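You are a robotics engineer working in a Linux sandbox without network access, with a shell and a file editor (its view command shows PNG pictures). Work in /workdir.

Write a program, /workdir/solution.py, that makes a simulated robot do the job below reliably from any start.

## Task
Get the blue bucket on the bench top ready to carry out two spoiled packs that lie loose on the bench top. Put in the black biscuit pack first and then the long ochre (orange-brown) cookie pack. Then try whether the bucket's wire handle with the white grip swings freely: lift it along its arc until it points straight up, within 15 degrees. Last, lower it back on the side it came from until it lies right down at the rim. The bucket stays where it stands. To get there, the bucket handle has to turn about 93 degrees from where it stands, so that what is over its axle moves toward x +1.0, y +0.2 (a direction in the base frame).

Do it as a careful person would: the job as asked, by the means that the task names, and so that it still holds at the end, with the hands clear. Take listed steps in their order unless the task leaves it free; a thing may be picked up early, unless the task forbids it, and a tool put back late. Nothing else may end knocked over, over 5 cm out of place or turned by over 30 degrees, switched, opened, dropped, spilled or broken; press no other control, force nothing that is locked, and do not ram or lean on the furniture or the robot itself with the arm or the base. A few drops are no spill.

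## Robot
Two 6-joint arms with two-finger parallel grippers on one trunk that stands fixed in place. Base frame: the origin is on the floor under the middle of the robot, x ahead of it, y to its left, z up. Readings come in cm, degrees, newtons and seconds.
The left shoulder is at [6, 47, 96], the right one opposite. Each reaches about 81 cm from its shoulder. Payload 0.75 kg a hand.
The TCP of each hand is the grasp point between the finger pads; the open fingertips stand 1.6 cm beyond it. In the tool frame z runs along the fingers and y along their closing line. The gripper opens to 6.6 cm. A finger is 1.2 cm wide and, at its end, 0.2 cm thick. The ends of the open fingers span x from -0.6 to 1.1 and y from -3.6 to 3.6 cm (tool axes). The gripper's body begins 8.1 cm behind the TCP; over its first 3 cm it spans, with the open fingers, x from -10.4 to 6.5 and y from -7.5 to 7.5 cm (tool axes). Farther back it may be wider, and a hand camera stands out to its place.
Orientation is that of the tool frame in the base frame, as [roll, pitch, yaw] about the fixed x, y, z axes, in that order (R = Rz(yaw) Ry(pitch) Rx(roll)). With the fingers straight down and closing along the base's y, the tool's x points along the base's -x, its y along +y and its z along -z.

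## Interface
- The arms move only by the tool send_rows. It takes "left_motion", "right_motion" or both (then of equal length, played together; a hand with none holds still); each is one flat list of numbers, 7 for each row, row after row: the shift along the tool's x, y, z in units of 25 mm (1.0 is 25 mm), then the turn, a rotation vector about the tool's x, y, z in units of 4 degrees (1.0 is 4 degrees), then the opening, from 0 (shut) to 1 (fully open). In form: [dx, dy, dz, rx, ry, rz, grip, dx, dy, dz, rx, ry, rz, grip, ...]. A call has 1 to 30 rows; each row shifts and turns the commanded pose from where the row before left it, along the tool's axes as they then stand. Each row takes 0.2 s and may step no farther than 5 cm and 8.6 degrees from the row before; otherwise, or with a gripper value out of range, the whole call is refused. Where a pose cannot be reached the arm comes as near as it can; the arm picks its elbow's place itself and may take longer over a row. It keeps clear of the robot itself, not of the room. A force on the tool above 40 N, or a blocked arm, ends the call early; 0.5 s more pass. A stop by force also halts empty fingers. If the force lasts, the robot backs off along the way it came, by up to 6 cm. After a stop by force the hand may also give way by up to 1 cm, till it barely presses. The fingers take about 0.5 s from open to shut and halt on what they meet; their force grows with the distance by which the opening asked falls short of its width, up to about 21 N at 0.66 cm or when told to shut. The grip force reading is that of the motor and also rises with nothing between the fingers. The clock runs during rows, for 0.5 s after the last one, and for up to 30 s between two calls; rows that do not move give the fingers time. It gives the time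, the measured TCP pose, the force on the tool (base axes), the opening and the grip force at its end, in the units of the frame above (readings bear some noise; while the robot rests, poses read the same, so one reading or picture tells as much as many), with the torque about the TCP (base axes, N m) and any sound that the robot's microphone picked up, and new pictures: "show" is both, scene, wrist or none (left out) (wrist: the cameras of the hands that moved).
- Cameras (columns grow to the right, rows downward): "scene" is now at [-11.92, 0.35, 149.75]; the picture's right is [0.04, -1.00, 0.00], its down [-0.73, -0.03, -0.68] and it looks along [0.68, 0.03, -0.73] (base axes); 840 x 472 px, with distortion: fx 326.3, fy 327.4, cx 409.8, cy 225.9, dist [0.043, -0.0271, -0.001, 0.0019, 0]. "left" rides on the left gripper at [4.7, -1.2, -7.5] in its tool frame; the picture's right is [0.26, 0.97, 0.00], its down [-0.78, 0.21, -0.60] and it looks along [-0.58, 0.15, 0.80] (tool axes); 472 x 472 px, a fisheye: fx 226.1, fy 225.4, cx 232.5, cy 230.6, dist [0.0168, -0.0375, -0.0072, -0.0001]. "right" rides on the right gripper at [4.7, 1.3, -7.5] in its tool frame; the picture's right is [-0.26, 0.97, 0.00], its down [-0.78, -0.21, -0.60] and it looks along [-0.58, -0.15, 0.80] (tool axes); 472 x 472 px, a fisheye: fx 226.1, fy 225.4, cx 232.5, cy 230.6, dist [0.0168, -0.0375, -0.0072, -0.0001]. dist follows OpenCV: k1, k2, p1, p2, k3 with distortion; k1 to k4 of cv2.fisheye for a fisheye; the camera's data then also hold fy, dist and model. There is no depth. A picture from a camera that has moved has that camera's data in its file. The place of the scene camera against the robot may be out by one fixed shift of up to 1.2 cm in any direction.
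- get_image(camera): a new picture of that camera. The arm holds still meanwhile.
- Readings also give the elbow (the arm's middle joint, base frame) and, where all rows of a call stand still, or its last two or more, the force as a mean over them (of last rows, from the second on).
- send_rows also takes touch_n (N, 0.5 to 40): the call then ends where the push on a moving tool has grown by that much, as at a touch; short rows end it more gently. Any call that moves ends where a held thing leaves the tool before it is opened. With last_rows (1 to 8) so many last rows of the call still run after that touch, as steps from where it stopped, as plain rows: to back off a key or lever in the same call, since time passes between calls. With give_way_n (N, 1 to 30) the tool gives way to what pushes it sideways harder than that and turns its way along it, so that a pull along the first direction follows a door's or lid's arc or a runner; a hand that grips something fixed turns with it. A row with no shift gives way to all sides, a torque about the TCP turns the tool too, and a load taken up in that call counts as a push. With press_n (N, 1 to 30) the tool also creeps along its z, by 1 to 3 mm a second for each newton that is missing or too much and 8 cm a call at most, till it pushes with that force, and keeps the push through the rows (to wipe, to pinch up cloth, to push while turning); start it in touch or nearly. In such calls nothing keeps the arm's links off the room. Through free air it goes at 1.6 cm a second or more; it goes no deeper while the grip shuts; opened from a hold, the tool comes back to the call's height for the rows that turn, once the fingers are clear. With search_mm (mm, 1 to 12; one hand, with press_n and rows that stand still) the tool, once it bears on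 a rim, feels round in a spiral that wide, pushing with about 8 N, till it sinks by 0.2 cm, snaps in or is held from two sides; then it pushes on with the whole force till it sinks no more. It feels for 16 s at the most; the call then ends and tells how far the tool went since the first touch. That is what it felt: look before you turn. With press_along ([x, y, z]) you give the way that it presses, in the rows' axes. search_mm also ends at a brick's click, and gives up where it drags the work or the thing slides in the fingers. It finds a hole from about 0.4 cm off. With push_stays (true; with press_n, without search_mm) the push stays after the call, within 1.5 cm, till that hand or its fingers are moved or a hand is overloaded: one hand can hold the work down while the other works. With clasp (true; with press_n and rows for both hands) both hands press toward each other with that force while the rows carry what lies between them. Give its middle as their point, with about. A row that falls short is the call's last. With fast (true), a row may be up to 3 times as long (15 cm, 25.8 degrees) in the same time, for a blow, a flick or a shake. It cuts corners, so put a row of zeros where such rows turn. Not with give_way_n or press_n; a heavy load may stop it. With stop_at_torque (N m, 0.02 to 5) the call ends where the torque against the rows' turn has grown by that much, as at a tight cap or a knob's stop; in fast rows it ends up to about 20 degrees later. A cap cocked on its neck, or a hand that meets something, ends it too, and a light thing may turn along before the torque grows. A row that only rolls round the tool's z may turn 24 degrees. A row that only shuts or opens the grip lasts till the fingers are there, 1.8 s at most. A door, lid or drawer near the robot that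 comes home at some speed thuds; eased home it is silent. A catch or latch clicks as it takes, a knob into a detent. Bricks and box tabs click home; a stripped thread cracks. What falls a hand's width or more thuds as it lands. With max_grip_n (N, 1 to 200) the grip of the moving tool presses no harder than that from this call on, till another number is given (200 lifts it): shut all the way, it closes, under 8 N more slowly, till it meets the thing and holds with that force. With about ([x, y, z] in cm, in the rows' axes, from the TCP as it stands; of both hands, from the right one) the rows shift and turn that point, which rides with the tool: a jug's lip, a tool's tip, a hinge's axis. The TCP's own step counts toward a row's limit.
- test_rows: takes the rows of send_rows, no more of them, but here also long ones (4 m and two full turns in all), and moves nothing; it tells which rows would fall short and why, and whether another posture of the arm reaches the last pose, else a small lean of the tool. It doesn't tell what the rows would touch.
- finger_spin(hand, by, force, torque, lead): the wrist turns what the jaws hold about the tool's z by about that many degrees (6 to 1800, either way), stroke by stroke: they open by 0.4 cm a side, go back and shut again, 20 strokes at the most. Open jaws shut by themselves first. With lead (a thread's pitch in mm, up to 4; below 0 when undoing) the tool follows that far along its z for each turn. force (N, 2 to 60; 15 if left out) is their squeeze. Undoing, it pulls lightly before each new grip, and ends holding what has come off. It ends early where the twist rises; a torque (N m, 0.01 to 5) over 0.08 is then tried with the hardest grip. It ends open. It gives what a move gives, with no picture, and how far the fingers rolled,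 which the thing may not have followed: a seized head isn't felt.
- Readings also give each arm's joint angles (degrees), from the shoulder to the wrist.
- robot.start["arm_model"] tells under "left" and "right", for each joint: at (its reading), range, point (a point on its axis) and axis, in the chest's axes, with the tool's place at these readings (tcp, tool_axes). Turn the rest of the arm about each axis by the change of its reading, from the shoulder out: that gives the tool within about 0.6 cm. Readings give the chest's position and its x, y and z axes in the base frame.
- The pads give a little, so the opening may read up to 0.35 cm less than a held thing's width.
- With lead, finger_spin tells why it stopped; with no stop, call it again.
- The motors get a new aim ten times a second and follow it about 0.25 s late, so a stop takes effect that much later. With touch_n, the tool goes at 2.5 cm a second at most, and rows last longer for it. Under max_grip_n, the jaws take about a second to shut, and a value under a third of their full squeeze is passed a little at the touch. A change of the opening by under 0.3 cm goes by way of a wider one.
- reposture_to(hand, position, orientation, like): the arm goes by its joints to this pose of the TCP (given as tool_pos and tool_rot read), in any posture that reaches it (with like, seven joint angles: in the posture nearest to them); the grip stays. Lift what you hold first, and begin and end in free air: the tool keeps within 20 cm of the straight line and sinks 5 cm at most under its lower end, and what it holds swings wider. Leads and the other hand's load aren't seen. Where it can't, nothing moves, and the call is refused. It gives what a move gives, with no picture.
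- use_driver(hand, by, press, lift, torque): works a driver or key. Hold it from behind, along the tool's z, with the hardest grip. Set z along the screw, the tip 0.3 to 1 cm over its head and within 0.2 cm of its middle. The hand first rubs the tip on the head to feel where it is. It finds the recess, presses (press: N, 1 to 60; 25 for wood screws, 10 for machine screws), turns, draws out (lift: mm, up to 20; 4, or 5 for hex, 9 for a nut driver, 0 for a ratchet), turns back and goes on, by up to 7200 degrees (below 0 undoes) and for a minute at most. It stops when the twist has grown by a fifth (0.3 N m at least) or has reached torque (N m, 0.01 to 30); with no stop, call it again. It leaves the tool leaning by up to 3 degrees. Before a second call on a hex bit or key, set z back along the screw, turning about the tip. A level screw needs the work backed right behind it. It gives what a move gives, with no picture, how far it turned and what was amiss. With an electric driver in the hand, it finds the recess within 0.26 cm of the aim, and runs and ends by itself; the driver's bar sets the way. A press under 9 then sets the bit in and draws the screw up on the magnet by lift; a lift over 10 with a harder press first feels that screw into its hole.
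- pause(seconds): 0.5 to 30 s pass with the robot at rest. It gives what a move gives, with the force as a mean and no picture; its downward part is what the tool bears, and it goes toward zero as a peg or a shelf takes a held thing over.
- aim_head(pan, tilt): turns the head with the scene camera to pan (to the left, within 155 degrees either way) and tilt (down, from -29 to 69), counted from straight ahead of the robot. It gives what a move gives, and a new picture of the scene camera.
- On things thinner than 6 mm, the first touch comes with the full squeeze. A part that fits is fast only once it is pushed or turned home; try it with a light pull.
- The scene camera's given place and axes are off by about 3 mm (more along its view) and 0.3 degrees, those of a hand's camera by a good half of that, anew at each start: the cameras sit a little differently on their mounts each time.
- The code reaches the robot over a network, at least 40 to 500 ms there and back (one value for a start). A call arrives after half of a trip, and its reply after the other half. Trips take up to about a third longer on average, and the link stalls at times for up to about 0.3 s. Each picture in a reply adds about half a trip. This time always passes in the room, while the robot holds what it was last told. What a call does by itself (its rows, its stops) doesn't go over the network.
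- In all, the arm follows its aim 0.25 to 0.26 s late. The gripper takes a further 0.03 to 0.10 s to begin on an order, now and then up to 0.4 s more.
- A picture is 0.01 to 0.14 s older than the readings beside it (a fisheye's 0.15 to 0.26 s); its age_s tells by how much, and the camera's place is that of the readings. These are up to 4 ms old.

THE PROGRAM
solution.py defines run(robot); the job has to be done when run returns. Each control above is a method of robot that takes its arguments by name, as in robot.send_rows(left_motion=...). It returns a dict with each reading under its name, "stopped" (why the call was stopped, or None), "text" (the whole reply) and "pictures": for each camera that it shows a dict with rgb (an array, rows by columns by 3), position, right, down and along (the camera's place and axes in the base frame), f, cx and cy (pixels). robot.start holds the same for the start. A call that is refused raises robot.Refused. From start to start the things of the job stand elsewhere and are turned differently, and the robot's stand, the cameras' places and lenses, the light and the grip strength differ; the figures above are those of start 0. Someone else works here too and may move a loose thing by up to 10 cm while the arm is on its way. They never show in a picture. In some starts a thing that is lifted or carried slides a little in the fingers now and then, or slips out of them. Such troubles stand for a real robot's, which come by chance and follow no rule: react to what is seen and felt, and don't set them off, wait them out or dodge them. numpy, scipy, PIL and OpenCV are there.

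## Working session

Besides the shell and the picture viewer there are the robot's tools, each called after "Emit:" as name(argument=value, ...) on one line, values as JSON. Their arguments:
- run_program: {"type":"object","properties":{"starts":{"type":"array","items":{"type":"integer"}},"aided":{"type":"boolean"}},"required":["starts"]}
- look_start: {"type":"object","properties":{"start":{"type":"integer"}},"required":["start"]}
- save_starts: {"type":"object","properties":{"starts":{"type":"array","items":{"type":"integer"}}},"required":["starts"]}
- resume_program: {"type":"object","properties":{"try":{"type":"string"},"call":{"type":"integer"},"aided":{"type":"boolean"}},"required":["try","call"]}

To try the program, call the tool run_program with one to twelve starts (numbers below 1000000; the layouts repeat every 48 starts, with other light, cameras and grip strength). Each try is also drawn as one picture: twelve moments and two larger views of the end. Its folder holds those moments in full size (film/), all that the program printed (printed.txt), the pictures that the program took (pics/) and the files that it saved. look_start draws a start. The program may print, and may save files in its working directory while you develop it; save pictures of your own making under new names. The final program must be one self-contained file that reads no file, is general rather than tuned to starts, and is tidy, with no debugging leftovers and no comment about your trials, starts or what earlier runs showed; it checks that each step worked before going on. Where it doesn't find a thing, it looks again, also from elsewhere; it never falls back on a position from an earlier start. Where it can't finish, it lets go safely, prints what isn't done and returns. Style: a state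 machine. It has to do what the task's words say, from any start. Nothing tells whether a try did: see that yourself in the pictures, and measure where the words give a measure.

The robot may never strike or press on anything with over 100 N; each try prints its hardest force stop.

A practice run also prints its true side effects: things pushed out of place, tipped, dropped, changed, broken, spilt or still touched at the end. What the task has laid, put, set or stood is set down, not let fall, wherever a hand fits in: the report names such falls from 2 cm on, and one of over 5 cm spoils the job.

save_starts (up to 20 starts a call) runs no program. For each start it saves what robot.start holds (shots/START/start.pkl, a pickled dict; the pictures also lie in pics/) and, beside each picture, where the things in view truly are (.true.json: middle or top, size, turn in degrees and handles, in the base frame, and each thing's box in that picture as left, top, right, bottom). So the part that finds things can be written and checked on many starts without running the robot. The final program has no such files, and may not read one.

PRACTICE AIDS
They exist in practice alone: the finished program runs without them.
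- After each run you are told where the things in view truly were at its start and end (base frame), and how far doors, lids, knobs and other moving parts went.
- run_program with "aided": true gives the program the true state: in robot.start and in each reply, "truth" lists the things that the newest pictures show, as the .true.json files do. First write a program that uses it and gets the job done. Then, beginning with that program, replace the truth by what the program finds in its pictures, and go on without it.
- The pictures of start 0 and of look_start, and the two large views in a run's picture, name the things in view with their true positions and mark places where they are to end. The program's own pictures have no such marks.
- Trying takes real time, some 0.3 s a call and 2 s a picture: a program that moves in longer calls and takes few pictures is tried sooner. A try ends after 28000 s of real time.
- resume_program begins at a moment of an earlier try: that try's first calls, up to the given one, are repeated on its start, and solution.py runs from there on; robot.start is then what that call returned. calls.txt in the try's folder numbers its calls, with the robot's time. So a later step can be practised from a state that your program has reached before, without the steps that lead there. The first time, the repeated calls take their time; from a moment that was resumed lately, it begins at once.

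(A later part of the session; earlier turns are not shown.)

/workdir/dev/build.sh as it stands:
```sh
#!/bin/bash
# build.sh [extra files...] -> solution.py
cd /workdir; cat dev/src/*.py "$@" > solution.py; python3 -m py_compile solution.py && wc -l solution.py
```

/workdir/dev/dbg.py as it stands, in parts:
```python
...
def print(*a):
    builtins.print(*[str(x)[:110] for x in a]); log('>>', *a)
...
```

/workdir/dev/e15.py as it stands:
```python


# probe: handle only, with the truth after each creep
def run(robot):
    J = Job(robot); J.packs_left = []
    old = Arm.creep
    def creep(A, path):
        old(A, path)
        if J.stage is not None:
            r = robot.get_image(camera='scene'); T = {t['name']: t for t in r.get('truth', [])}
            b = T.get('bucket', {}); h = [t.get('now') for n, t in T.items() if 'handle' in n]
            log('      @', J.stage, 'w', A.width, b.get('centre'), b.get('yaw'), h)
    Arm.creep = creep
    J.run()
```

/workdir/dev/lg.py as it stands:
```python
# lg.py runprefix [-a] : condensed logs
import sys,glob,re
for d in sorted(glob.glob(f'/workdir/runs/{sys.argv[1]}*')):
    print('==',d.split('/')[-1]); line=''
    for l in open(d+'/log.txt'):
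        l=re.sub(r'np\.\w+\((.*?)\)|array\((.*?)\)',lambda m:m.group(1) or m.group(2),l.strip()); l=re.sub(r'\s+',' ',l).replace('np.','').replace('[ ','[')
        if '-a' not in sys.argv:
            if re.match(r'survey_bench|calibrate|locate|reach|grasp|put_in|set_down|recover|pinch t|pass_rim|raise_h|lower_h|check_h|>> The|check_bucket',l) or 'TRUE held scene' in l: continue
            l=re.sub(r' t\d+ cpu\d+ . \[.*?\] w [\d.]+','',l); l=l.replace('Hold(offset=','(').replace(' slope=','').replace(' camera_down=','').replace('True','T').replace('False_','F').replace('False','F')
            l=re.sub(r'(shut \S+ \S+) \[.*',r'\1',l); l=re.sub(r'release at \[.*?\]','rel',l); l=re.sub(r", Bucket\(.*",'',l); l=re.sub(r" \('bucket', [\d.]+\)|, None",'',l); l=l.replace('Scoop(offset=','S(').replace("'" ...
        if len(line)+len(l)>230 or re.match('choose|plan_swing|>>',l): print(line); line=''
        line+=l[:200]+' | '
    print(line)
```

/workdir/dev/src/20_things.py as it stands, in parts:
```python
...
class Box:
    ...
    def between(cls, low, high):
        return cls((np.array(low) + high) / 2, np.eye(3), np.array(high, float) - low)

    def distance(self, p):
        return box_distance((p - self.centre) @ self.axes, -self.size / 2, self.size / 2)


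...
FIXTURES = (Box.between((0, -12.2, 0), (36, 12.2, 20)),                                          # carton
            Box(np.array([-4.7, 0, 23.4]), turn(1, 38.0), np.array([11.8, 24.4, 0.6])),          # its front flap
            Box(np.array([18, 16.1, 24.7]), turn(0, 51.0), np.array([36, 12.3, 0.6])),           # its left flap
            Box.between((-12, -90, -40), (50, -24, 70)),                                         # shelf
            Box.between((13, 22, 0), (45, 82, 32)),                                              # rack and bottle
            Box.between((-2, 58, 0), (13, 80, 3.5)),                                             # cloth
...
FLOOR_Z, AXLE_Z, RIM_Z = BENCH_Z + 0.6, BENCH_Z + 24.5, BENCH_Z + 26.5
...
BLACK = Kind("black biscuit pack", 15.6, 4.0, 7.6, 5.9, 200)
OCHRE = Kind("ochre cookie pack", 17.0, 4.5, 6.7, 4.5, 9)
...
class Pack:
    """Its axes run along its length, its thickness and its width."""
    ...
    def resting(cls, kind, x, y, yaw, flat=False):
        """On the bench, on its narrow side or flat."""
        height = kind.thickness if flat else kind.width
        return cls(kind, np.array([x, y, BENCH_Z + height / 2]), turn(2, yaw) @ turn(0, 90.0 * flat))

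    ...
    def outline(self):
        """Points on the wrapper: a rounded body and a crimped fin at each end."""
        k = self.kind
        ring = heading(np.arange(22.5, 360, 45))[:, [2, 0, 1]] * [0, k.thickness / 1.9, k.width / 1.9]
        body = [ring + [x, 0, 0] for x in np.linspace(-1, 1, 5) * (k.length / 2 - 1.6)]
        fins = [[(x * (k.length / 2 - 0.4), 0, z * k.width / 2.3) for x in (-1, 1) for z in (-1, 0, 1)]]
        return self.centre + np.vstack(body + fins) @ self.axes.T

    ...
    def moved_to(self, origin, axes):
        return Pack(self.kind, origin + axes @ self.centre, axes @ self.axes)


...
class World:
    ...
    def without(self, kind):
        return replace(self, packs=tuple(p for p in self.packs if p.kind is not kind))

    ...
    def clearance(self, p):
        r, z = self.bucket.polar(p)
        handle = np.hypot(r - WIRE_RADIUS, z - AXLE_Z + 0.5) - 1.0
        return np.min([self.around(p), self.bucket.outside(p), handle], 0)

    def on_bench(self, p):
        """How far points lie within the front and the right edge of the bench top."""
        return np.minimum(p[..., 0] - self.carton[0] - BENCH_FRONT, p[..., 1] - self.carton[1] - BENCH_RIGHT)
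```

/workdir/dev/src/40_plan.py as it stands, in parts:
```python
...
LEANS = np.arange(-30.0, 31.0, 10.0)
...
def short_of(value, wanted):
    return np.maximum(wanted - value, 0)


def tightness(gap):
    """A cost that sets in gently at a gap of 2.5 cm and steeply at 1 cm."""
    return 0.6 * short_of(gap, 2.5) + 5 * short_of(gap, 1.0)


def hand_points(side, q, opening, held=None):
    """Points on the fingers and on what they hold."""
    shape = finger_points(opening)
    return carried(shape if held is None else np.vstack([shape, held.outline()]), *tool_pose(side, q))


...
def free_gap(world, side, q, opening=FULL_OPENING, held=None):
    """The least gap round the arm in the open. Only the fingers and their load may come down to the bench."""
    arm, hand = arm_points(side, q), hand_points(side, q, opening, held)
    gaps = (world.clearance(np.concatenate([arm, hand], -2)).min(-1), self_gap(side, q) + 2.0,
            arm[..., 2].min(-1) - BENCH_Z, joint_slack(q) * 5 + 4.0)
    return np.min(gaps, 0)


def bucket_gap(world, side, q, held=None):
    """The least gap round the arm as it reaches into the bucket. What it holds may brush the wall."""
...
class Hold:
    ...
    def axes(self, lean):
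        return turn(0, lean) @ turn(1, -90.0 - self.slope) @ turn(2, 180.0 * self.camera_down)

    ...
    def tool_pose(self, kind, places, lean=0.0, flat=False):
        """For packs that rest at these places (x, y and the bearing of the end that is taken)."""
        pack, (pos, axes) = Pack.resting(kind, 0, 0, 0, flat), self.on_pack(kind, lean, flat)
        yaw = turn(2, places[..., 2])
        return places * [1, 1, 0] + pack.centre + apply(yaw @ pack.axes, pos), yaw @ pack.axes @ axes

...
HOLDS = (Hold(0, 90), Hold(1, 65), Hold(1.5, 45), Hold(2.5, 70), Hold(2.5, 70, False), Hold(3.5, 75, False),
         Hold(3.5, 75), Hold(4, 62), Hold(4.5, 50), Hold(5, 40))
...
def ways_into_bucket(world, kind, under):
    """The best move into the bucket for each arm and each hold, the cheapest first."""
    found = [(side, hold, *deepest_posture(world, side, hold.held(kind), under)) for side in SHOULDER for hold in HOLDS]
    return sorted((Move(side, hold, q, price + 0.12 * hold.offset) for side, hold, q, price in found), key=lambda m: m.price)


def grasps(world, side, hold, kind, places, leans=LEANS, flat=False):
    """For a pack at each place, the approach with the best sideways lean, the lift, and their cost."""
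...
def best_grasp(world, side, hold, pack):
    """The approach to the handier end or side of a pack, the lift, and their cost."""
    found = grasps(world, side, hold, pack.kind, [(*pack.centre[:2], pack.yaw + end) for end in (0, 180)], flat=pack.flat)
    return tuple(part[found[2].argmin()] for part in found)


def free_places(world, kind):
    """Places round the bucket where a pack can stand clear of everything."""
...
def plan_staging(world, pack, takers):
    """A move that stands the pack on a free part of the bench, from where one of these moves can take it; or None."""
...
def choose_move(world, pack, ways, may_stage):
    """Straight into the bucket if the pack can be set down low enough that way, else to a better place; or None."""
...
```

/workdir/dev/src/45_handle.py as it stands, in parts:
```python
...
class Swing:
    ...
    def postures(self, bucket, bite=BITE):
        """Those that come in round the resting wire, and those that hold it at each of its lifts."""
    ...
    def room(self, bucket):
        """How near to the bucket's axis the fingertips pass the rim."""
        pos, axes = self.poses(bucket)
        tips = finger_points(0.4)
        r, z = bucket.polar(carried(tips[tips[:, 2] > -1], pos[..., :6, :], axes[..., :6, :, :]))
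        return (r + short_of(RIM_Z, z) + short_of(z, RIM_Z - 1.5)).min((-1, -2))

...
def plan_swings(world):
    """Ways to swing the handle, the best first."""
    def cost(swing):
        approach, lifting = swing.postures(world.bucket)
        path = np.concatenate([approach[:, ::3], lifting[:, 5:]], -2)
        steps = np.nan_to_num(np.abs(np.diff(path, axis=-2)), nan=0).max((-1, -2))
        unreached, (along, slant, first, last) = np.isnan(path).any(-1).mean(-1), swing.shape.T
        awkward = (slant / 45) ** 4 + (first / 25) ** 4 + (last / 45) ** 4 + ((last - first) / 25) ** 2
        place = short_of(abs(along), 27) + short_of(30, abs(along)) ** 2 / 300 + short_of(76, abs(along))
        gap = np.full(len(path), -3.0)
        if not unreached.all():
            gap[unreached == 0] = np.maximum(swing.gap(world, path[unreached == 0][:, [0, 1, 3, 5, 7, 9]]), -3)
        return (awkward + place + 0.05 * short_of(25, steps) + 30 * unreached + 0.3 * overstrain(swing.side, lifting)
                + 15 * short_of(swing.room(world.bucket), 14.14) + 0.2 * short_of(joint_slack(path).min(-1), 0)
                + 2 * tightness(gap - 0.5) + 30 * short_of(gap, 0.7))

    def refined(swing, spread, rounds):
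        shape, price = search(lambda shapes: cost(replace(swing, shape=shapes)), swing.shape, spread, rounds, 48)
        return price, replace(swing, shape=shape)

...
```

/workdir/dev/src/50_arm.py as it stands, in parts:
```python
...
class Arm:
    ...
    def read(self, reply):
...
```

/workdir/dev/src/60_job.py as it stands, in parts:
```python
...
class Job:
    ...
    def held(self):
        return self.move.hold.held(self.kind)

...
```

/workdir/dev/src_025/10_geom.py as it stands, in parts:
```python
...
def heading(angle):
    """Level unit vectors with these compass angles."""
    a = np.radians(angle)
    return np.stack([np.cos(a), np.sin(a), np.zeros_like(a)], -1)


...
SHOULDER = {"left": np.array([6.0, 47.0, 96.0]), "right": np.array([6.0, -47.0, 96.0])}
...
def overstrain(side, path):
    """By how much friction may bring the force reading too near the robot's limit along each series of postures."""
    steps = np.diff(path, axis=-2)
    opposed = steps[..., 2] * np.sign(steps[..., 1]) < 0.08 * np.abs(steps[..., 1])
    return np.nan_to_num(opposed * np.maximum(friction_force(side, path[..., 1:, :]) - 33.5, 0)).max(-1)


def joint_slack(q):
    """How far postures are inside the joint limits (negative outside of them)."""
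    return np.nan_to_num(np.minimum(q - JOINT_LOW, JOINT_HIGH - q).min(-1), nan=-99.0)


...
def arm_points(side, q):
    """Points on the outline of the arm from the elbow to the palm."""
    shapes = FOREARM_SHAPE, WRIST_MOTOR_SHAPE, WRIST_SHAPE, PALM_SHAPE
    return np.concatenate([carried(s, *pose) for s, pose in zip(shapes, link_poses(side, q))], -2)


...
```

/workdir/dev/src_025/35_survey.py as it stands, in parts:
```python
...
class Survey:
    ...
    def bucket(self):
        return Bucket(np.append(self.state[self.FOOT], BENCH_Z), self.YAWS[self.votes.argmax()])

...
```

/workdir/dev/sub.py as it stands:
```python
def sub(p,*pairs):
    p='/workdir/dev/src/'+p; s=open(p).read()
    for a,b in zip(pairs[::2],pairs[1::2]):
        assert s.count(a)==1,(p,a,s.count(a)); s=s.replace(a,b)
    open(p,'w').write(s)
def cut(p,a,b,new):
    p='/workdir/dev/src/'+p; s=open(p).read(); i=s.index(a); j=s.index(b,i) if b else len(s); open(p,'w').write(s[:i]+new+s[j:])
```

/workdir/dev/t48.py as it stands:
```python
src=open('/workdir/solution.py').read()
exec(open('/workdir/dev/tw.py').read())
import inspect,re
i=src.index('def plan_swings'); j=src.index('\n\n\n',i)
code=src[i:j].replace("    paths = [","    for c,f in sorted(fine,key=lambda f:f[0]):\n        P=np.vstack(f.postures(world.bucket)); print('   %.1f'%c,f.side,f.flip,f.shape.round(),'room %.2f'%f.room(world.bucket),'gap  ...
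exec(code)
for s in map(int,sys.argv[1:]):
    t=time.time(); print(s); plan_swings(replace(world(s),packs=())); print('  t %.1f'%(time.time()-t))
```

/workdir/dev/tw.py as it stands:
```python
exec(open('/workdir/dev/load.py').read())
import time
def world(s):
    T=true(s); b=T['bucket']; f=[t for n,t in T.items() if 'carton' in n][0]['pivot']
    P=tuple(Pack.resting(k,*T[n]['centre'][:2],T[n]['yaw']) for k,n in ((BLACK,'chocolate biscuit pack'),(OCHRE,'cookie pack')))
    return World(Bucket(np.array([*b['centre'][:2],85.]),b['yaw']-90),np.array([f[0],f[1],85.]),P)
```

```bash
cd /workdir && python3 - <<'EOF'
exec(open('/workdir/dev/sub.py').read())
cut('45_handle.py','    def cost(swing):','    def refined','''    def cost(swing):
        approach, lifting = swing.postures(world.bucket)
        path = np.concatenate([approach[:, :1], lifting], -2)
        steps = np.nan_to_num(np.abs(np.diff(path, axis=-2)), nan=0).max((-1, -2))
        unreached, (along, slant, first, last) = np.isnan(path).any(-1).mean(-1), swing.shape.T
        awkward = (slant / 45) ** 4 + (first / 25) ** 4 + (last / 45) ** 4 + ((last - first) / 25) ** 2
        place = short_of(abs(along), 27) + short_of(30, abs(along)) ** 2 / 300 + short_of(76, abs(along))
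        gap, reached = np.full(len(path), -3.0), unreached == 0
        if reached.any():
            gap[reached] = np.maximum(swing.gap(world, path[reached][:, [0, 1, 3, 5, 6, 9, 11, 13]]), -3)
        strain = 0.05 * short_of(25, steps) + 0.6 * overstrain(swing.side, lifting) + short_of(joint_slack(path).min(-1), 1)
        return (awkward + place + strain + 30 * unreached + 15 * short_of(swing.room(world.bucket), 14.14)
                + 2 * tightness(gap - 0.5) + 30 * short_of(gap, 0.7))

''')
EOF
dev/build.sh dev/dbg.py dev/e15.py; OMP_NUM_THREADS=1 python3 dev/t48.py 13 21 34
```

```text
1895 solution.py
13
   10.6 left -1 [ 71.  46.   3. -15.] room 14.15 gap 2.7 slack 3.0 os 4.8 el 27 True
   10.7 right -1 [-72. -54.   3. -21.] room 14.14 gap 1.5 slack 13.7 os 0.0 el 117 True
   10.8 right -1 [-72. -53.   4. -21.] room 14.14 gap 1.5 slack 14.8 os 0.0 el 117 True
   11.2 right 1 [-75. -55.   6.  -9.] room 14.14 gap 1.5 slack 7.6 os 0.0 el 113 True
  t 6.0
21
   10.8 right -1 [-72. -55.   3. -22.] room 14.14 gap 1.5 slack 2.4 os 0.0 el 129 True
   10.8 right -1 [-76. -48.  -8. -22.] room 14.05 gap 2.3 slack 3.0 os 0.0 el 128 True
   11.2 right 1 [-74. -53.   6. -18.] room 14.14 gap 1.5 slack 1.3 os 0.0 el 129 True
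   15.5 right 1 [-73. -42. -34. -22.] room 14.02 gap 1.5 slack 2.0 os 0.0 el 113 True
  t 6.4
34
   4.6 left -1 [61. 49. -6. -5.] room 14.15 gap 3.0 slack 25.0 os 0.0 el 56 True
   4.6 left -1 [62. 47. -6. -5.] room 14.15 gap 3.0 slack 24.9 os 0.0 el 56 True
   4.9 left 1 [62. 49.  4. -0.] room 14.14 gap 3.0 slack 3.0 os 0.0 el 60 True
   4.9 left 1 [62. 49.  4.  1.] room 14.14 gap 3.0 slack 3.1 os 0.0 el 59 True
  t 7.4
```

```bash
cd /workdir && sed -i 's/0.6 \* overstrain(swing.side, lifting)/overstrain(swing.side, lifting)/' dev/src/45_handle.py && sed -i "s/J = Job(robot); J.packs_left = \[\]/J = Job(robot)\n    if robot.start['t'] > 10: J.packs_left = []/" dev/e15.py && dev/build.sh dev/dbg.py dev/e15.py; sed -n 127,131p runs/032_start13/calls.txt
```

```text
1896 solution.py
127 364.4 s send_rows
128 368.6 s send_rows
129 369.8 s aim_head
130 377.4 s send_rows
131 381.8 s send_rows
```

Emit:
resume_program(try="032_start13", call=129, aided=true)

```text
start 13: the program ran to its end; ended at 575 s after 116 calls; force stops 0; side effects: none; picture: runs/033_start13/film.png
truly, at the start (base frame, cm): chocolate biscuit pack middle [32.4, -19.3, 88.7], turned 99.0 degrees; bucket middle [54.6, -10.0, 98.2], turned 73.0 degrees; cookie pack middle [47.2, 22.0, 88.3], turned -24.0 degrees; stock carton left flap middle [58.8, -47.0, 108.6], turned to 52.3 degrees (shut -90.0, open 60.0)
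truly, at the end (base frame, cm): bucket middle [55.1, -9.9, 98.2], turned 71.0 degrees; bucket handle middle [67.6, -14.3, 108.8], turned to 93.0 degrees (shut 93.0, open -93.0); stock carton left flap middle [58.8, -47.0, 108.6], turned to 52.3 degrees (shut -90.0, open 60.0)
truly, parts that move: stock carton left flap turns from -90 (shut) to 60 (open) degrees: 52.3 at the start, 52.3 to 52.3 on the way, 52.3 at the end; clear key slides from 0 (shut) to 3 (open) mm: -0 at the start, -0 to -0 on the way, -0 at the end; print key slides from 0 (shut) to 3 (open) mm: -0 at the start, -0 to -0 on the way, -0 at the end; stock carton back flap turns from -90 (shut) to 60 (open) degrees: 38.2 at the start, 38.2 to 38.2 on the way, 38.2 at the end; station power switch turns from -12 (shut) to 12 (open) degrees: 12 at the start, 12 to 12 on the way, 12 at the end; label roll lid turns from 0 (shut) to 93 (open) degrees: -0 at the start, -0 to -0 on the way, -0 at the end; bucket handle turns from 93 (shut) to -93 (open) degrees: 93 at the start, 1.7 to 93 on the way, 93 at the end
The handle swings up freely.
The handle lies at the rim again. All is done.
```

```bash
cd /workdir && python3 dev/lg.py 033 -a | tail -n 12
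```

```text
survey_bench t370 cpu1 r [30.7 -47.1 115.8] w 6.59 | calibrate t414 cpu8 l [30. 47.1 115.8] w 6.6 ([-0.7, -0.3, -0.2, 1.2, -0.6, -5.1, 0.1, 0.1], Bucket(foot=[54.41, -9.82, 85. ], yaw=341.0)) | view rejected right | 
calibrate t452 cpu3 r [29. -47. 115.8] w 6.59 ([-0.8, -0.2, 0.2, 1.2, 1.1, -5. , -0. , -0.1], Bucket(foot=[54.25, -9.95, 85. ], yaw=340.0)) | 
plan_swing t476 cpu8 r [49.2 -29.7 108.7] w 1.85 ('right', -1, [-71., -51., 4., -21.], Bucket(foot=[54.24, -9.94, 85. ], yaw=340.0)) | shut 0.33 33.1 [52.81 -25.22 109.33] | pinch_at 0 True bite 0.36 out -0.08 | 
pinch t491 cpu2 r [52.8 -25.2 109.3] w 0.33 | @ 1 w 0.34 [54.8, -10.1, 98.3] 70.0 [88.4] | stage 1 tilt [0.1 -0.1] err 0.6 w 0.34 bite 0.36 | @ 2 w 0.33 [54.8, -10.1, 98.3] 70.0 [74.4] | @ 3 w 0.33 [55.0, -9.9, 98.4] 71.0 [63.5] | 
@ 4 w 0.3 [55.0, -9.9, 98.3] 71.0 [52.1] | @ 5 w 0.31 [54.9, -9.8, 98.3] 70.0 [34.3] | pass_rim t509 cpu2 r [51. -24.6 112.3] w 0.31 | @ 5 w 0.31 [54.9, -9.8, 98.3] 70.0 [34.4] | @ 5 w 0.31 [55.0, -9.8, 98.4] 70.0 [29.5] | 
@ 6 w 0.32 [55.0, -10.0, 98.4] 70.0 [24.4] | @ 7 w 0.32 [55.0, -10.1, 98.4] 70.0 [19.7] | @ 8 w 0.32 [55.0, -10.2, 98.5] 70.0 [15.2] | @ 9 w 0.32 [54.9, -10.2, 98.4] 70.0 [10.9] | @ 10 w 0.32 [55.0, -10.3, 98.4] 70.0 [6.4] | 
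@ 11 w 0.32 [55.0, -10.2, 98.4] 70.0 [1.9] | shut 0.32 33.6 [49.41 -24.15 113.01] | 
>> The handle swings up freely. | raise_handle t527 cpu0 r [49.4 -24.1 113. ] w 0.32 | @ 12 w 0.33 [55.0, -10.0, 98.2] 70.0 [2.0] | @ 12 w 0.32 [54.7, -10.2, 98.6] 68.0 [4.5] | @ 11 w 0.32 [54.8, -10.4, 98.6] 69.0 [10.5] | 
@ 10 w 0.32 [54.9, -10.5, 98.5] 70.0 [14.6] | @ 9 w 0.32 [55.0, -10.3, 98.5] 70.0 [20.3] | @ 8 w 0.32 [55.0, -10.0, 98.3] 70.0 [25.3] | @ 7 w 0.32 [55.0, -9.8, 98.3] 70.0 [29.2] | @ 6 w 0.32 [55.0, -9.8, 98.3] 70.0 [33.5] | 
@ 4 w 0.33 [54.7, -9.9, 98.4] 69.0 [50.1] | @ 4 w 0.3 [55.0, -10.1, 98.3] 70.0 [52.2] | @ 3 w 0.33 [55.0, -10.0, 98.3] 70.0 [63.7] | @ 2 w 0.33 [55.1, -9.8, 98.3] 70.0 [74.9] | @ 1 w 0.33 [55.1, -9.8, 98.3] 71.0 [85.8] | 
@ 0 w 0.33 [55.1, -9.9, 98.3] 71.0 [93.0] | lower_handle t565 cpu2 r [50.4 -29.9 109.4] w 1.71 | check_handle t574 cpu0 r [29.4 -47.1 115.9] w 1.71 | 
>> The handle lies at the rim again. All is done. | 
```

Emit:
run_program(starts=[21,34], aided=true)

```text
start 21: the program ran to its end; ended at 470 s after 210 calls; force stops 0; side effects: none; picture: runs/034_start21/film.png
truly, at the start (base frame, cm): chocolate biscuit pack middle [29.4, -44.6, 88.7], turned -42.0 degrees; bucket middle [54.1, -15.0, 98.2], turned 63.0 degrees; cookie pack middle [41.4, 20.7, 88.3], turned 138.0 degrees; bucket handle middle [65.9, -21.0, 108.8], turned to 93.0 degrees (shut 93.0, open -93.0); stock carton left flap middle [53.8, -52.0, 108.6], turned to 52.3 degrees (shut -90.0, open 60.0); print key middle [64.0, 39.5, 93.3], slid to -0.0 (shut 0.0, open 0.3); clear key middle [64.0, 34.5, 93.3], slid to -0.0 (shut 0.0, open 0.3)
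truly, at the end (base frame, cm): bucket middle [54.2, -15.1, 98.2], turned 63.0 degrees; cookie pack middle [52.0, -14.3, 94.6]; bucket handle middle [66.0, -21.0, 108.8], turned to 93.0 degrees (shut 93.0, open -93.0); stock carton left flap middle [53.8, -52.0, 108.6], turned to 52.3 degrees (shut -90.0, open 60.0); print key middle [64.0, 39.5, 93.3], slid to -0.0 (shut 0.0, open 0.3); clear key middle [64.0, 34.5, 93.3], slid to -0.0 (shut 0.0, open 0.3)
truly, parts that move: bucket handle turns from 93 (shut) to -93 (open) degrees: 93 at the start, 2.9 to 93 on the way, 93 at the end; stock carton left flap turns from -90 (shut) to 60 (open) degrees: 52.3 at the start, 52.3 to 52.3 on the way, 52.3 at the end; print key slides from 0 (shut) to 3 (open) mm: -0 at the start, -0 to -0 on the way, -0 at the end; clear key slides from 0 (shut) to 3 (open) mm: -0 at the start, -0 to -0 on the way, -0 at the end; station power switch turns from -12 (shut) to 12 (open) degrees: 12 at the start, 12 to 12 on the way, 12 at the end; label roll lid turns from 0 (shut) to 93 (open) degrees: -0 at the start, -0 to -0 on the way, -0 at the end; stock carton back flap turns from -90 (shut) to 60 (open) degrees: 38.2 at the start, 38.2 to 38.2 on the way, 38.2 at the end; stock carton front flap turns from -90 (shut) to 60 (open) degrees: 55.4 at the start, 55.4 to 55.4 on the way, 55.4 at the end
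The black biscuit pack is in the bucket.
The ochre cookie pack is in the bucket.
The handle swings up freely.
The handle lies at the rim again. All is done.

start 34: the program ran to its end; ended at 577 s after 233 calls; force stops 0; side effects: none; picture: runs/034_start34/film.png
truly, at the start (base frame, cm): chocolate biscuit pack middle [32.5, -36.4, 88.7], turned 104.0 degrees; bucket middle [51.9, -11.1, 98.2], turned 87.0 degrees; cookie pack middle [37.2, 22.8, 88.3], turned -56.0 degrees; stock carton left flap middle [53.8, -42.0, 108.6], turned to 52.3 degrees (shut -90.0, open 60.0); print key middle [64.0, 49.5, 93.3], slid to -0.0 (shut 0.0, open 0.3); clear key middle [64.0, 44.5, 93.3], slid to -0.0 (shut 0.0, open 0.3)
truly, at the end (base frame, cm): bucket middle [51.7, -10.8, 98.2], turned 86.0 degrees; bucket handle middle [64.9, -11.7, 108.8], turned to 93.0 degrees (shut 93.0, open -93.0); stock carton left flap middle [53.8, -42.0, 108.6], turned to 52.4 degrees (shut -90.0, open 60.0); clear key middle [64.0, 44.5, 93.3], slid to -0.0 (shut 0.0, open 0.3); print key middle [64.0, 49.5, 93.3], slid to -0.0 (shut 0.0, open 0.3)
truly, parts that move: stock carton left flap turns from -90 (shut) to 60 (open) degrees: 52.3 at the start, 52.3 to 52.4 on the way, 52.4 at the end; print key slides from 0 (shut) to 3 (open) mm: -0 at the start, -0 to -0 on the way, -0 at the end; clear key slides from 0 (shut) to 3 (open) mm: -0 at the start, -0 to -0 on the way, -0 at the end; bucket handle turns from 93 (shut) to -93 (open) degrees: 93 at the start, 7.2 to 93 on the way, 93 at the end; station power switch turns from -12 (shut) to 12 (open) degrees: 12 at the start, 12 to 12 on the way, 12 at the end; stock carton back flap turns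 from -90 (shut) to 60 (open) degrees: 38.2 at the start, 35.5 to 38.2 on the way, 35.5 at the end; stock carton front flap turns from -90 (shut) to 60 (open) degrees: 55.4 at the start, 55.4 to 55.4 on the way, 55.4 at the end; spray bottle trigger turns from 0 (shut) to 20 (open) degrees: -0 at the start, -0 to -0 on the way, -0 at the end
The black biscuit pack is in the bucket.
Trouble in grasp: the ochre cookie pack is not between the fingers
The ochre cookie pack is in the bucket.
The handle swings up freely.
The handle lies at the rim again. All is done.
```

```bash
cd /workdir; python3 dev/lg.py 034 | grep -v "@ " | cut -c1-330; cat > dev/t49.py <<'EOF'
exec(open('/workdir/dev/tw.py').read())
import pickle
run=sys.argv[1]; s=int(run.split('start')[1]); W=world(s)
L=pickle.load(open(f'runs/{run}/dbg.pkl','rb'))
print('carton',W.carton,[v['carton'] for v in L['views']][-1])
last={}
for side,t,q,c,f,st,w in L['reads']:
    if side in last:
        P=between(last[side],q,20); pts=np.concatenate([arm_points(side,P),hand_points(side,P,w)],-2)
        d=[b.distance(pts-W.carton).min() for b in FIXTURES]
        if min(d)<float(sys.argv[2]): print(side,t,np.round(d,1),q.round(),tool_pose(side,q)[0].round())
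    last[side]=q
EOF
OMP_NUM_THREADS=1 python3 dev/t49.py 034_start34 3
```

```text
== 034_start21

choose (right, (4,62,T), 4.5, T) | seen ([29.81, -43.56], 138, F) | share 0.90 | share 0.78 | share 0.80 | shut 2.2 27.2 | rel err [0.11 -0.09 0.03] w 2.2 planned COM [54.71 -14. 90.77] | 
TRUE held right (chocol, ([54.0, -15.7, 91.2], 97.4)) (bucket, ([54.1, -15.0, 98.2], 63.0)) (cookie, ([41.4, 20.7, 88.3], 138.0)) | 
TRUE in right (chocol, ([53.3, -16.3, 89.1], 93.0)) (bucket, ([54.1, -15.0, 98.2], 63.0)) (cookie, ([41.4, 20.7, 88.3], 138.0)) | 
choose (left, (0,90,T), 4.5, F) | seen ([40.59, 21.01], 138, F) | share 0.84 | share 0.85 | share 0.88 | shut 2.6 7.3 | rel err [-0.01 0.13 -0.2 ] w 2.48 planned COM [31.07 1.69 88.15] | 
TRUE held left (chocol, ([53.3, -16.3, 89.1], 93.0)) (bucket, ([54.1, -15.0, 98.2], 63.0)) (cookie, ([31.5, 0.9, 88.4], 91.9)) | 
choose (right, (4,62,T), 4.3, T) | seen ([30.89, 2.11], 72, F) | share 0.82 | share 0.77 | share 0.73 | shut 2.64 6.4 | rel err [0.15 0.03 1.67] w 2.32 planned COM [53.14 -13.22 93.6 ] | 
TRUE held right (chocol, ([52.9, -15.9, 89.1], 93.0)) (bucket, ([54.1, -15.0, 98.2], 63.0)) (cookie, ([54.2, -13.1, 95.1], 100.2)) | 
TRUE in right (chocol, ([53.1, -15.7, 89.2], 93.0)) (bucket, ([54.1, -15.0, 98.2], 63.0)) (cookie, ([51.8, -14.4, 94.7], 99.1)) | 
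== 034_start34

choose (right, (4,62,T), 4.5, T) | seen ([32.13, -36.12], 103, F) | share 0.94 | share 0.84 | share 0.72 | shut 2.09 31.3 | rel err [-0.07 -0.23 -0.62] w 2.08 planned COM [51.96 -11.03 90.06] | 
TRUE held right (chocol, ([52.0, -11.4, 90.6], 96.3)) (bucket, ([51.9, -11.1, 98.2], 87.0)) (cookie, ([37.2, 22.8, 88.3], -56.0)) | 
TRUE in right (chocol, ([52.0, -11.6, 89.1], 93.0)) (bucket, ([51.9, -11.1, 98.2], 87.0)) (cookie, ([37.2, 22.8, 88.3], -56.0)) | 
choose (left, (0,90,T), 4.5, F) | seen ([37.51, 23.17], 123, F) | share 0.98 | share 0.20 | 
>> Trouble in grasp: the ochre cookie pack is not between the fingers | 
choose (left, (0,90,T), 4.6, F) | seen ([44.18, 16.4 ], 123, F) | share 0.98 | share 0.91 | share 0.82 | shut 2.94 6.0 | rel err [0.01 0.01 -0.23] w 2.81 planned COM [31.92 21.56 88.12] | 
TRUE held left (chocol, ([52.0, -11.6, 89.1], 93.0)) (bucket, ([51.9, -11.1, 98.2], 87.0)) (cookie, ([31.7, 21.5, 88.3], 91.7)) | 
choose (right, (4.5,50,T), 4.2, T) | seen ([32.09, 21.59], 69, F) | share 0.83 | share 0.72 | share 0.77 | shut 2.9 5.6 | rel err [0.26 -0.16 0.61] w 2.36 planned COM [51.09 -9.22 92.52] | 
TRUE held right (chocol, ([50.5, -9.7, 89.0], 93.1)) (bucket, ([51.9, -11.1, 98.2], 87.0)) (cookie, ([51.2, -8.5, 95.3], 99.9)) | 
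TRUE in right (chocol, ([49.5, -8.2, 88.6], 91.7)) (bucket, ([51.9, -11.1, 98.2], 87.0)) (cookie, ([56.2, -10.7, 90.8], 96.4)) | 
carton [ 58.7 -42.   85. ] [ 58.6 -42.8  85. ]
right 155.1 [ 9.9 -0.2  7.3 16.9 19.8 42.8 63.2 53.3] [39. 17. 46.  0. 75.  1.] [ 49. -13. 122.]
```

```bash
cd /workdir && cat dev/t33.py; cat > dev/t50.py <<'EOF'
exec(open('/workdir/dev/tw.py').read())
rng=np.random.default_rng(int(sys.argv[1]))
for s in map(int,sys.argv[2:]):
    W0=world(s); out=[]
    for kind in (BLACK,OCHRE):
        W=W0.without(BLACK) if kind is OCHRE else W0
        p0=[p for p in W.packs if p.kind is kind][0]; Wo=W.without(kind)
        under=None if kind is BLACK else replace(Pack.resting(BLACK,*W.bucket.foot[:2],rng.uniform(0,180),True))
        ways=ways_into_bucket(Wo,kind,under); res=''
        for k in range(7):
            while True:
                d=(k>0)*rng.uniform(6,10)*heading(rng.uniform(0,360)); p=Pack.resting(kind,*(p0.centre+d)[:2],p0.yaw+(k>0)*rng.uniform(-20,20))
                if k==0 or (Wo.clearance(p.outline()).min()>0.5 and Wo.on_bench(p.outline()).min()>0): break
            m=choose_move(Wo,p,ways,True)
            res+='-' if m is None else ('D' if m.into_bucket else 's') if m.price<7.5 else ('!' if m.into_bucket else '?')
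            if m is None or m.price>=7.5: out.append((kind.name[0],p.centre[:2].round().tolist(),int(p.yaw),'clear %.1f'%Wo.clearance(p.outline()).min(), m and round(float(m.price),1)))
        print(s,kind.name[0],'%.1f'%ways[0].price,res,end='  ')
    print(*out,flush=True)
EOF
export OMP_NUM_THREADS=1; dev/build.sh; (timeout 560 python3 dev/t50.py 1 $(seq 0 17) > /tmp/a.txt &  timeout 560 python3 dev/t50.py 2 $(seq 18 35) > /tmp/b.txt; wait); cat /tmp/a.txt /tmp/b.txt | cut -c1-260
```

```text
exec(open('/workdir/dev/tw.py').read())
def hs(m): return '%s(%g,%g%s)%.1f'%(m.side[0].upper(),m.hold.offset,m.hold.slope,'' if m.hold.camera_down else ',F',m.price)
for s in map(int,sys.argv[1:]):
    W=world(s); under=None; o=[s,'D %.0f/%.0f'%tuple(np.linalg.norm((W.bucket.foot-SHOULDER[k])[:2]) for k in SHOULDER)]; t=time.time()
    for pack in W.packs:
        W=W.without(pack.kind); ways=ways_into_bucket(W,pack.kind,under); o+=['|best',hs(ways[0])]
        for k in range(3):
            m=choose_move(W,pack,ways,k<2)
            if m is None: o+=['NONE']; p=pack; break
            p=m.hold.held(pack.kind).moved_to(*tool_pose(m.side,m.goal)); o+=[hs(m),'g%.1f lean%d'%(best_grasp(W,m.side,m.hold,pack)[2],np.degrees(np.arcsin(tool_pose(m.side,best_grasp(W,m.side,m.hold,pack)[0][-1])[1][2,1])).round())]
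            if m.into_bucket: o+=['COM%.1f'%(p.centre[2]-FLOOR_Z)]+(['x%d'%abs(wrap(p.yaw-under.yaw,180))] if under else []); break
            pack=Pack.resting(pack.kind,*p.centre[:2],p.yaw); o+=['->',p.centre[:2].round(),int(p.yaw)]
        under=Pack.resting(BLACK,*p.centre[:2],p.yaw,True); under=replace(under,centre=under.centre+0.6*UP)
    print(*o,'%ds'%(time.time()-t),flush=True)
1828 solution.py
0 b 3.8 ?!!?D!s  0 o 3.7 DDDDDDD  ('b', [40.0, -22.0], 150, 'clear 15.6', 8.4) ('b', [40.0, -28.0], 151, 'clear 21.5', 7.7) ('b', [41.0, -29.0], 142, 'clear 20.3', 7.7) ('b', [45.0, -16.0], 146, 'clear 8.2', 9.7) ('b', [43.0, -16.0], 168, 'clear 10.6', 7.7)
1 b 5.1 DDDDDD?  1 o 4.4 DDDDDDD  ('b', [49.0, -33.0], -88, 'clear 6.8', 8.2)
2 b 4.4 DDDDDDD  2 o 4.0 DDDDDDD  
3 b 4.7 DDDDDDD  3 o 4.3 DDDDDDD  
4 b 6.0 ?D?DD-D  4 o 5.8 DsDssss  ('b', [50.0, -29.0], 130, 'clear 2.0', 8.8) ('b', [45.0, -21.0], 115, 'clear 3.6', 9.8) ('b', [53.0, -23.0], 121, 'clear 0.5', None)
5 b 3.4 DDDDDDD  5 o 3.5 DDDDDDD  
6 b 5.4 DDDDDDD  6 o 5.2 DDDDDDD  
7 b 5.3 DDDDDDD  7 o 5.2 DDDDDDD  
8 b 6.1 sssssss  8 o 6.4 DDDDDDD  
18 b 5.0 sD-DDDD  18 o 4.4 DDDDDDD  ('b', [54.0, -11.0], -59, 'clear 1.5', None)
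19 b 5.3 DDDDD?D  19 o 4.6 DDDDDDD  ('b', [56.0, -17.0], 3, 'clear 5.1', 7.9)
20 b 5.1 DDDDDDD  20 o 4.5 DDDDDDD  
21 b 4.4 DDDDDDD  21 o 4.0 sssssss  
22 b 5.8 DsDDsDD  22 o 5.5 DDDDDDD  
23 b 2.7 DDDsDDD  23 o 3.4 DDDDDDD  
24 b 5.2 DDDDDDD  24 o 4.5 DDDDDDD  
```

```bash
cd /workdir && ps aux | grep -c "t50.py"
cat > dev/t51.py <<'EOF'
exec(open('/workdir/dev/tw.py').read())
W=world(0); print(W.bucket,W.carton,[(p.centre,p.yaw) for p in W.packs]); Wo=W.without(BLACK)
ways=ways_into_bucket(Wo,BLACK,None)
print([(m.side[0],m.hold.offset,m.hold.slope,round(float(m.price),1)) for m in ways])
good=[m for m in ways if m.price<=6.5][:5]
places=free_places(Wo,BLACK); print(len(places))
on=np.min([m.price+grasps(Wo,m.side,m.hold,BLACK,places,LEANS[1::2])[2] for m in good],0)
print('onward finite',np.isfinite(on).sum(), 'within right reach',(np.isfinite(on)&(np.linalg.norm((places-SHOULDER['right'])[:,:2],axis=1)<75)).sum())
for i in np.argsort(on+10*(np.linalg.norm((places-SHOULDER['right'])[:,:2],axis=1)>75))[:12]:
    both=np.vstack([places[i],places[i]+[0,0,180]])
    print(places[i].round(),on[i].round(1),[round(float(grasps(Wo,'right',h,BLACK,both,np.zeros(1))[2].min()),1) for h in HOLDS])
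for xy in ((40,-22,150),(40,-28,151),(45,-16,146)):
    p=Pack.resting(BLACK,*xy); print(xy,[round(float(best_grasp(Wo,'right',h,p)[2]),1) for h in HOLDS]); m=plan_staging(Wo,p,good); print('  ',m and (m.hold,m.price,m.hold.held(BLACK).moved_to(*tool_pose(m.side,m.goal)).centre))
EOF
OMP_NUM_THREADS=1 python3 dev/t51.py
```

```text
1
Bucket(foot=array([44.2,  7.9, 85. ]), yaw=-171.0) [ 68.7 -37.   85. ] [(array([ 39.6, -21.8,  88.8]), np.float64(150.0)), (array([47.7 , 33.9 , 88.35]), np.float64(-48.00000000000001))]
[('l', 3.5, 75, 3.8), ('l', 2.5, 70, 3.9), ('l', 0, 90, 3.9), ('l', 1, 65, 4.0), ('l', 3.5, 75, 4.1), ('l', 4, 62, 4.1), ('l', 2.5, 70, 4.1), ('l', 4.5, 50, 4.6), ('l', 1.5, 45, 4.9), ('l', 5, 40, 5.3), ('r', 5, 40, 7.7), ('r', 3.5, 75, 7.8), ('r', 4.5, 50, 8.5), ('r', 1.5, 45, 8.6), ('r', 2.5, 70, 8.8), ('r', 1, 65, 9.0), ('r', 0, 90, 9.1), ('r', 4, 62, 9.3), ('r', 2.5, 70, 9.5), ('r', 3.5, 75, 10.1)]
900
onward finite 54 within right reach 0
[ 43.  47. 150.] 3.9 [inf, inf, inf, inf, inf, inf, inf, inf, inf, inf]
[ 45.  48. 143.] 3.9 [inf, inf, inf, inf, inf, inf, inf, inf, inf, inf]
[ 44.  47. 142.] 3.9 [inf, inf, inf, inf, inf, inf, inf, inf, inf, inf]
[ 46.  47. 140.] 3.9 [inf, inf, inf, inf, inf, inf, inf, inf, inf, inf]
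[ 48.  45. 137.] 3.9 [inf, inf, inf, inf, inf, inf, inf, inf, inf, inf]
[ 46.  48. 133.] 3.9 [inf, inf, inf, inf, inf, inf, inf, inf, inf, inf]
[ 49.  44. 121.] 4.0 [inf, inf, inf, inf, inf, inf, inf, inf, inf, inf]
[38. 47. 95.] 4.0 [inf, inf, inf, inf, inf, inf, inf, inf, inf, inf]
[40. 47. 59.] 4.0 [inf, inf, inf, inf, inf, inf, inf, inf, inf, inf]
[41. 47. 46.] 4.0 [inf, inf, inf, inf, inf, inf, inf, inf, inf, inf]
[42. 47. 45.] 4.0 [inf, inf, inf, inf, inf, inf, inf, inf, inf, inf]
[44. 47. 33.] 4.0 [inf, inf, inf, inf, inf, inf, inf, inf, inf, inf]
(40, -22, 150) [0.1, 0.2, 0.2, 0.2, 0.1, 0.2, 0.2, 0.2, 0.2, 0.2]
   (Hold(offset=5, slope=40, camera_down=True), np.float64(8.650470841251085), array([43.13, 47.23, 88.8 ]))
(40, -28, 151) [0.1, 0.2, 0.2, 0.2, 0.2, 0.2, 0.2, 0.2, 0.2, 0.2]
   None
(45, -16, 146) [0.3, 0.5, 1.6, 0.6, 2.0, 2.7, 0.2, 2.9, 3.3, 3.6]
   (Hold(offset=5, slope=40, camera_down=True), np.float64(9.76550692335529), array([43.13, 47.23, 88.8 ]))
```

```bash
cd /workdir && cat > dev/t52.py <<'EOF'
exec(open('/workdir/dev/tw.py').read())
W=world(0); Wo=W.without(BLACK); p=W.packs[0]
ways=ways_into_bucket(Wo,BLACK,None)
for m in ways[:14]:
    h=m.hold.held(BLACK); c=h.moved_to(*tool_pose(m.side,m.goal)); ap,li,pr=best_grasp(Wo,m.side,m.hold,p)
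    print(m.side[0],m.hold.offset,m.hold.slope,m.hold.camera_down,'price %.1f'%m.price,'COM %.1f'%(c.centre[2]-FLOOR_Z),'low %.1f'%(c.outline()[:,2].min()-FLOOR_Z),'incl',int(np.degrees(np.arcsin(abs(c.axes[2,0])))),'gap %.1f'%bucket_gap(Wo,m.side,m.goal,h),m.goal.round(),'| grasp %.1f'%pr, *(['gap %.1f'%free_gap(Wo,m.side,np.vstack([ap,li])).min(),ap[-1].round()] if pr<np.inf else []))
EOF
OMP_NUM_THREADS=1 python3 dev/t52.py
```

```text
l 3.5 75 True price 3.8 COM 4.5 low -0.3 incl 10 gap 1.0 [-46.  31.  71.   0.  74.   1.] | grasp inf
l 2.5 70 True price 3.9 COM 4.7 low -0.3 incl 12 gap 1.0 [-46.  31.  71.   0.  71.  -0.] | grasp inf
l 0 90 True price 3.9 COM 5.0 low 1.0 incl 3 gap 1.0 [-46.  31.  71.   0.  75. -11.] | grasp inf
l 1 65 True price 4.0 COM 5.0 low -0.3 incl 16 gap 1.0 [-46.  31.  71.  -0.  70.   0.] | grasp inf
l 3.5 75 False price 4.1 COM 4.8 low -0.3 incl 13 gap 1.0 [-46.  38.  57.   3.  82.  71.] | grasp inf
l 4 62 True price 4.1 COM 5.1 low -0.3 incl 18 gap 1.7 [-46.  31.  69.   0.  70.  -0.] | grasp inf
l 2.5 70 False price 4.1 COM 4.9 low -0.3 incl 14 gap 1.0 [ -47.   35.   64.   -0.   72. -122.] | grasp inf
l 4.5 50 True price 4.6 COM 5.6 low -0.3 incl 22 gap 1.7 [-45.  26.  77.   0.  60.   5.] | grasp inf
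l 1.5 45 True price 4.9 COM 6.0 low -0.3 incl 27 gap 1.4 [-46.  31.  70.   0.  62.   1.] | grasp inf
l 5 40 True price 5.3 COM 6.0 low -0.3 incl 29 gap 1.4 [-44.  23.  81.   1.  50.  43.] | grasp 3.8 gap 3.5 [-72.  56.  44.  36.  36. -72.]
r 5 40 True price 7.7 COM 8.2 low 2.4 incl 21 gap 1.0 [55. 51. 29. -0. 72. -0.] | grasp 0.2 gap 4.3 [ 66.  19. 110. -54.  70. 124.]
r 3.5 75 False price 7.8 COM 8.5 low 1.4 incl 39 gap 1.0 [ 54.  51.  29.  -0.  70. -30.] | grasp 0.2 gap 4.4 [ 49.  13. 104. -17.  61. -93.]
r 4.5 50 True price 8.5 COM 9.0 low 4.1 incl 11 gap 1.0 [55. 51. 29.  0. 72. -2.] | grasp 0.2 gap 4.3 [ 61.  16. 109. -45.  65. 115.]
r 1.5 45 True price 8.6 COM 9.6 low 4.2 incl 16 gap 1.0 [55. 51. 29. -0. 72. -0.] | grasp 0.2 gap 4.4 [ 59.  17. 109. -52.  64. 117.]
```

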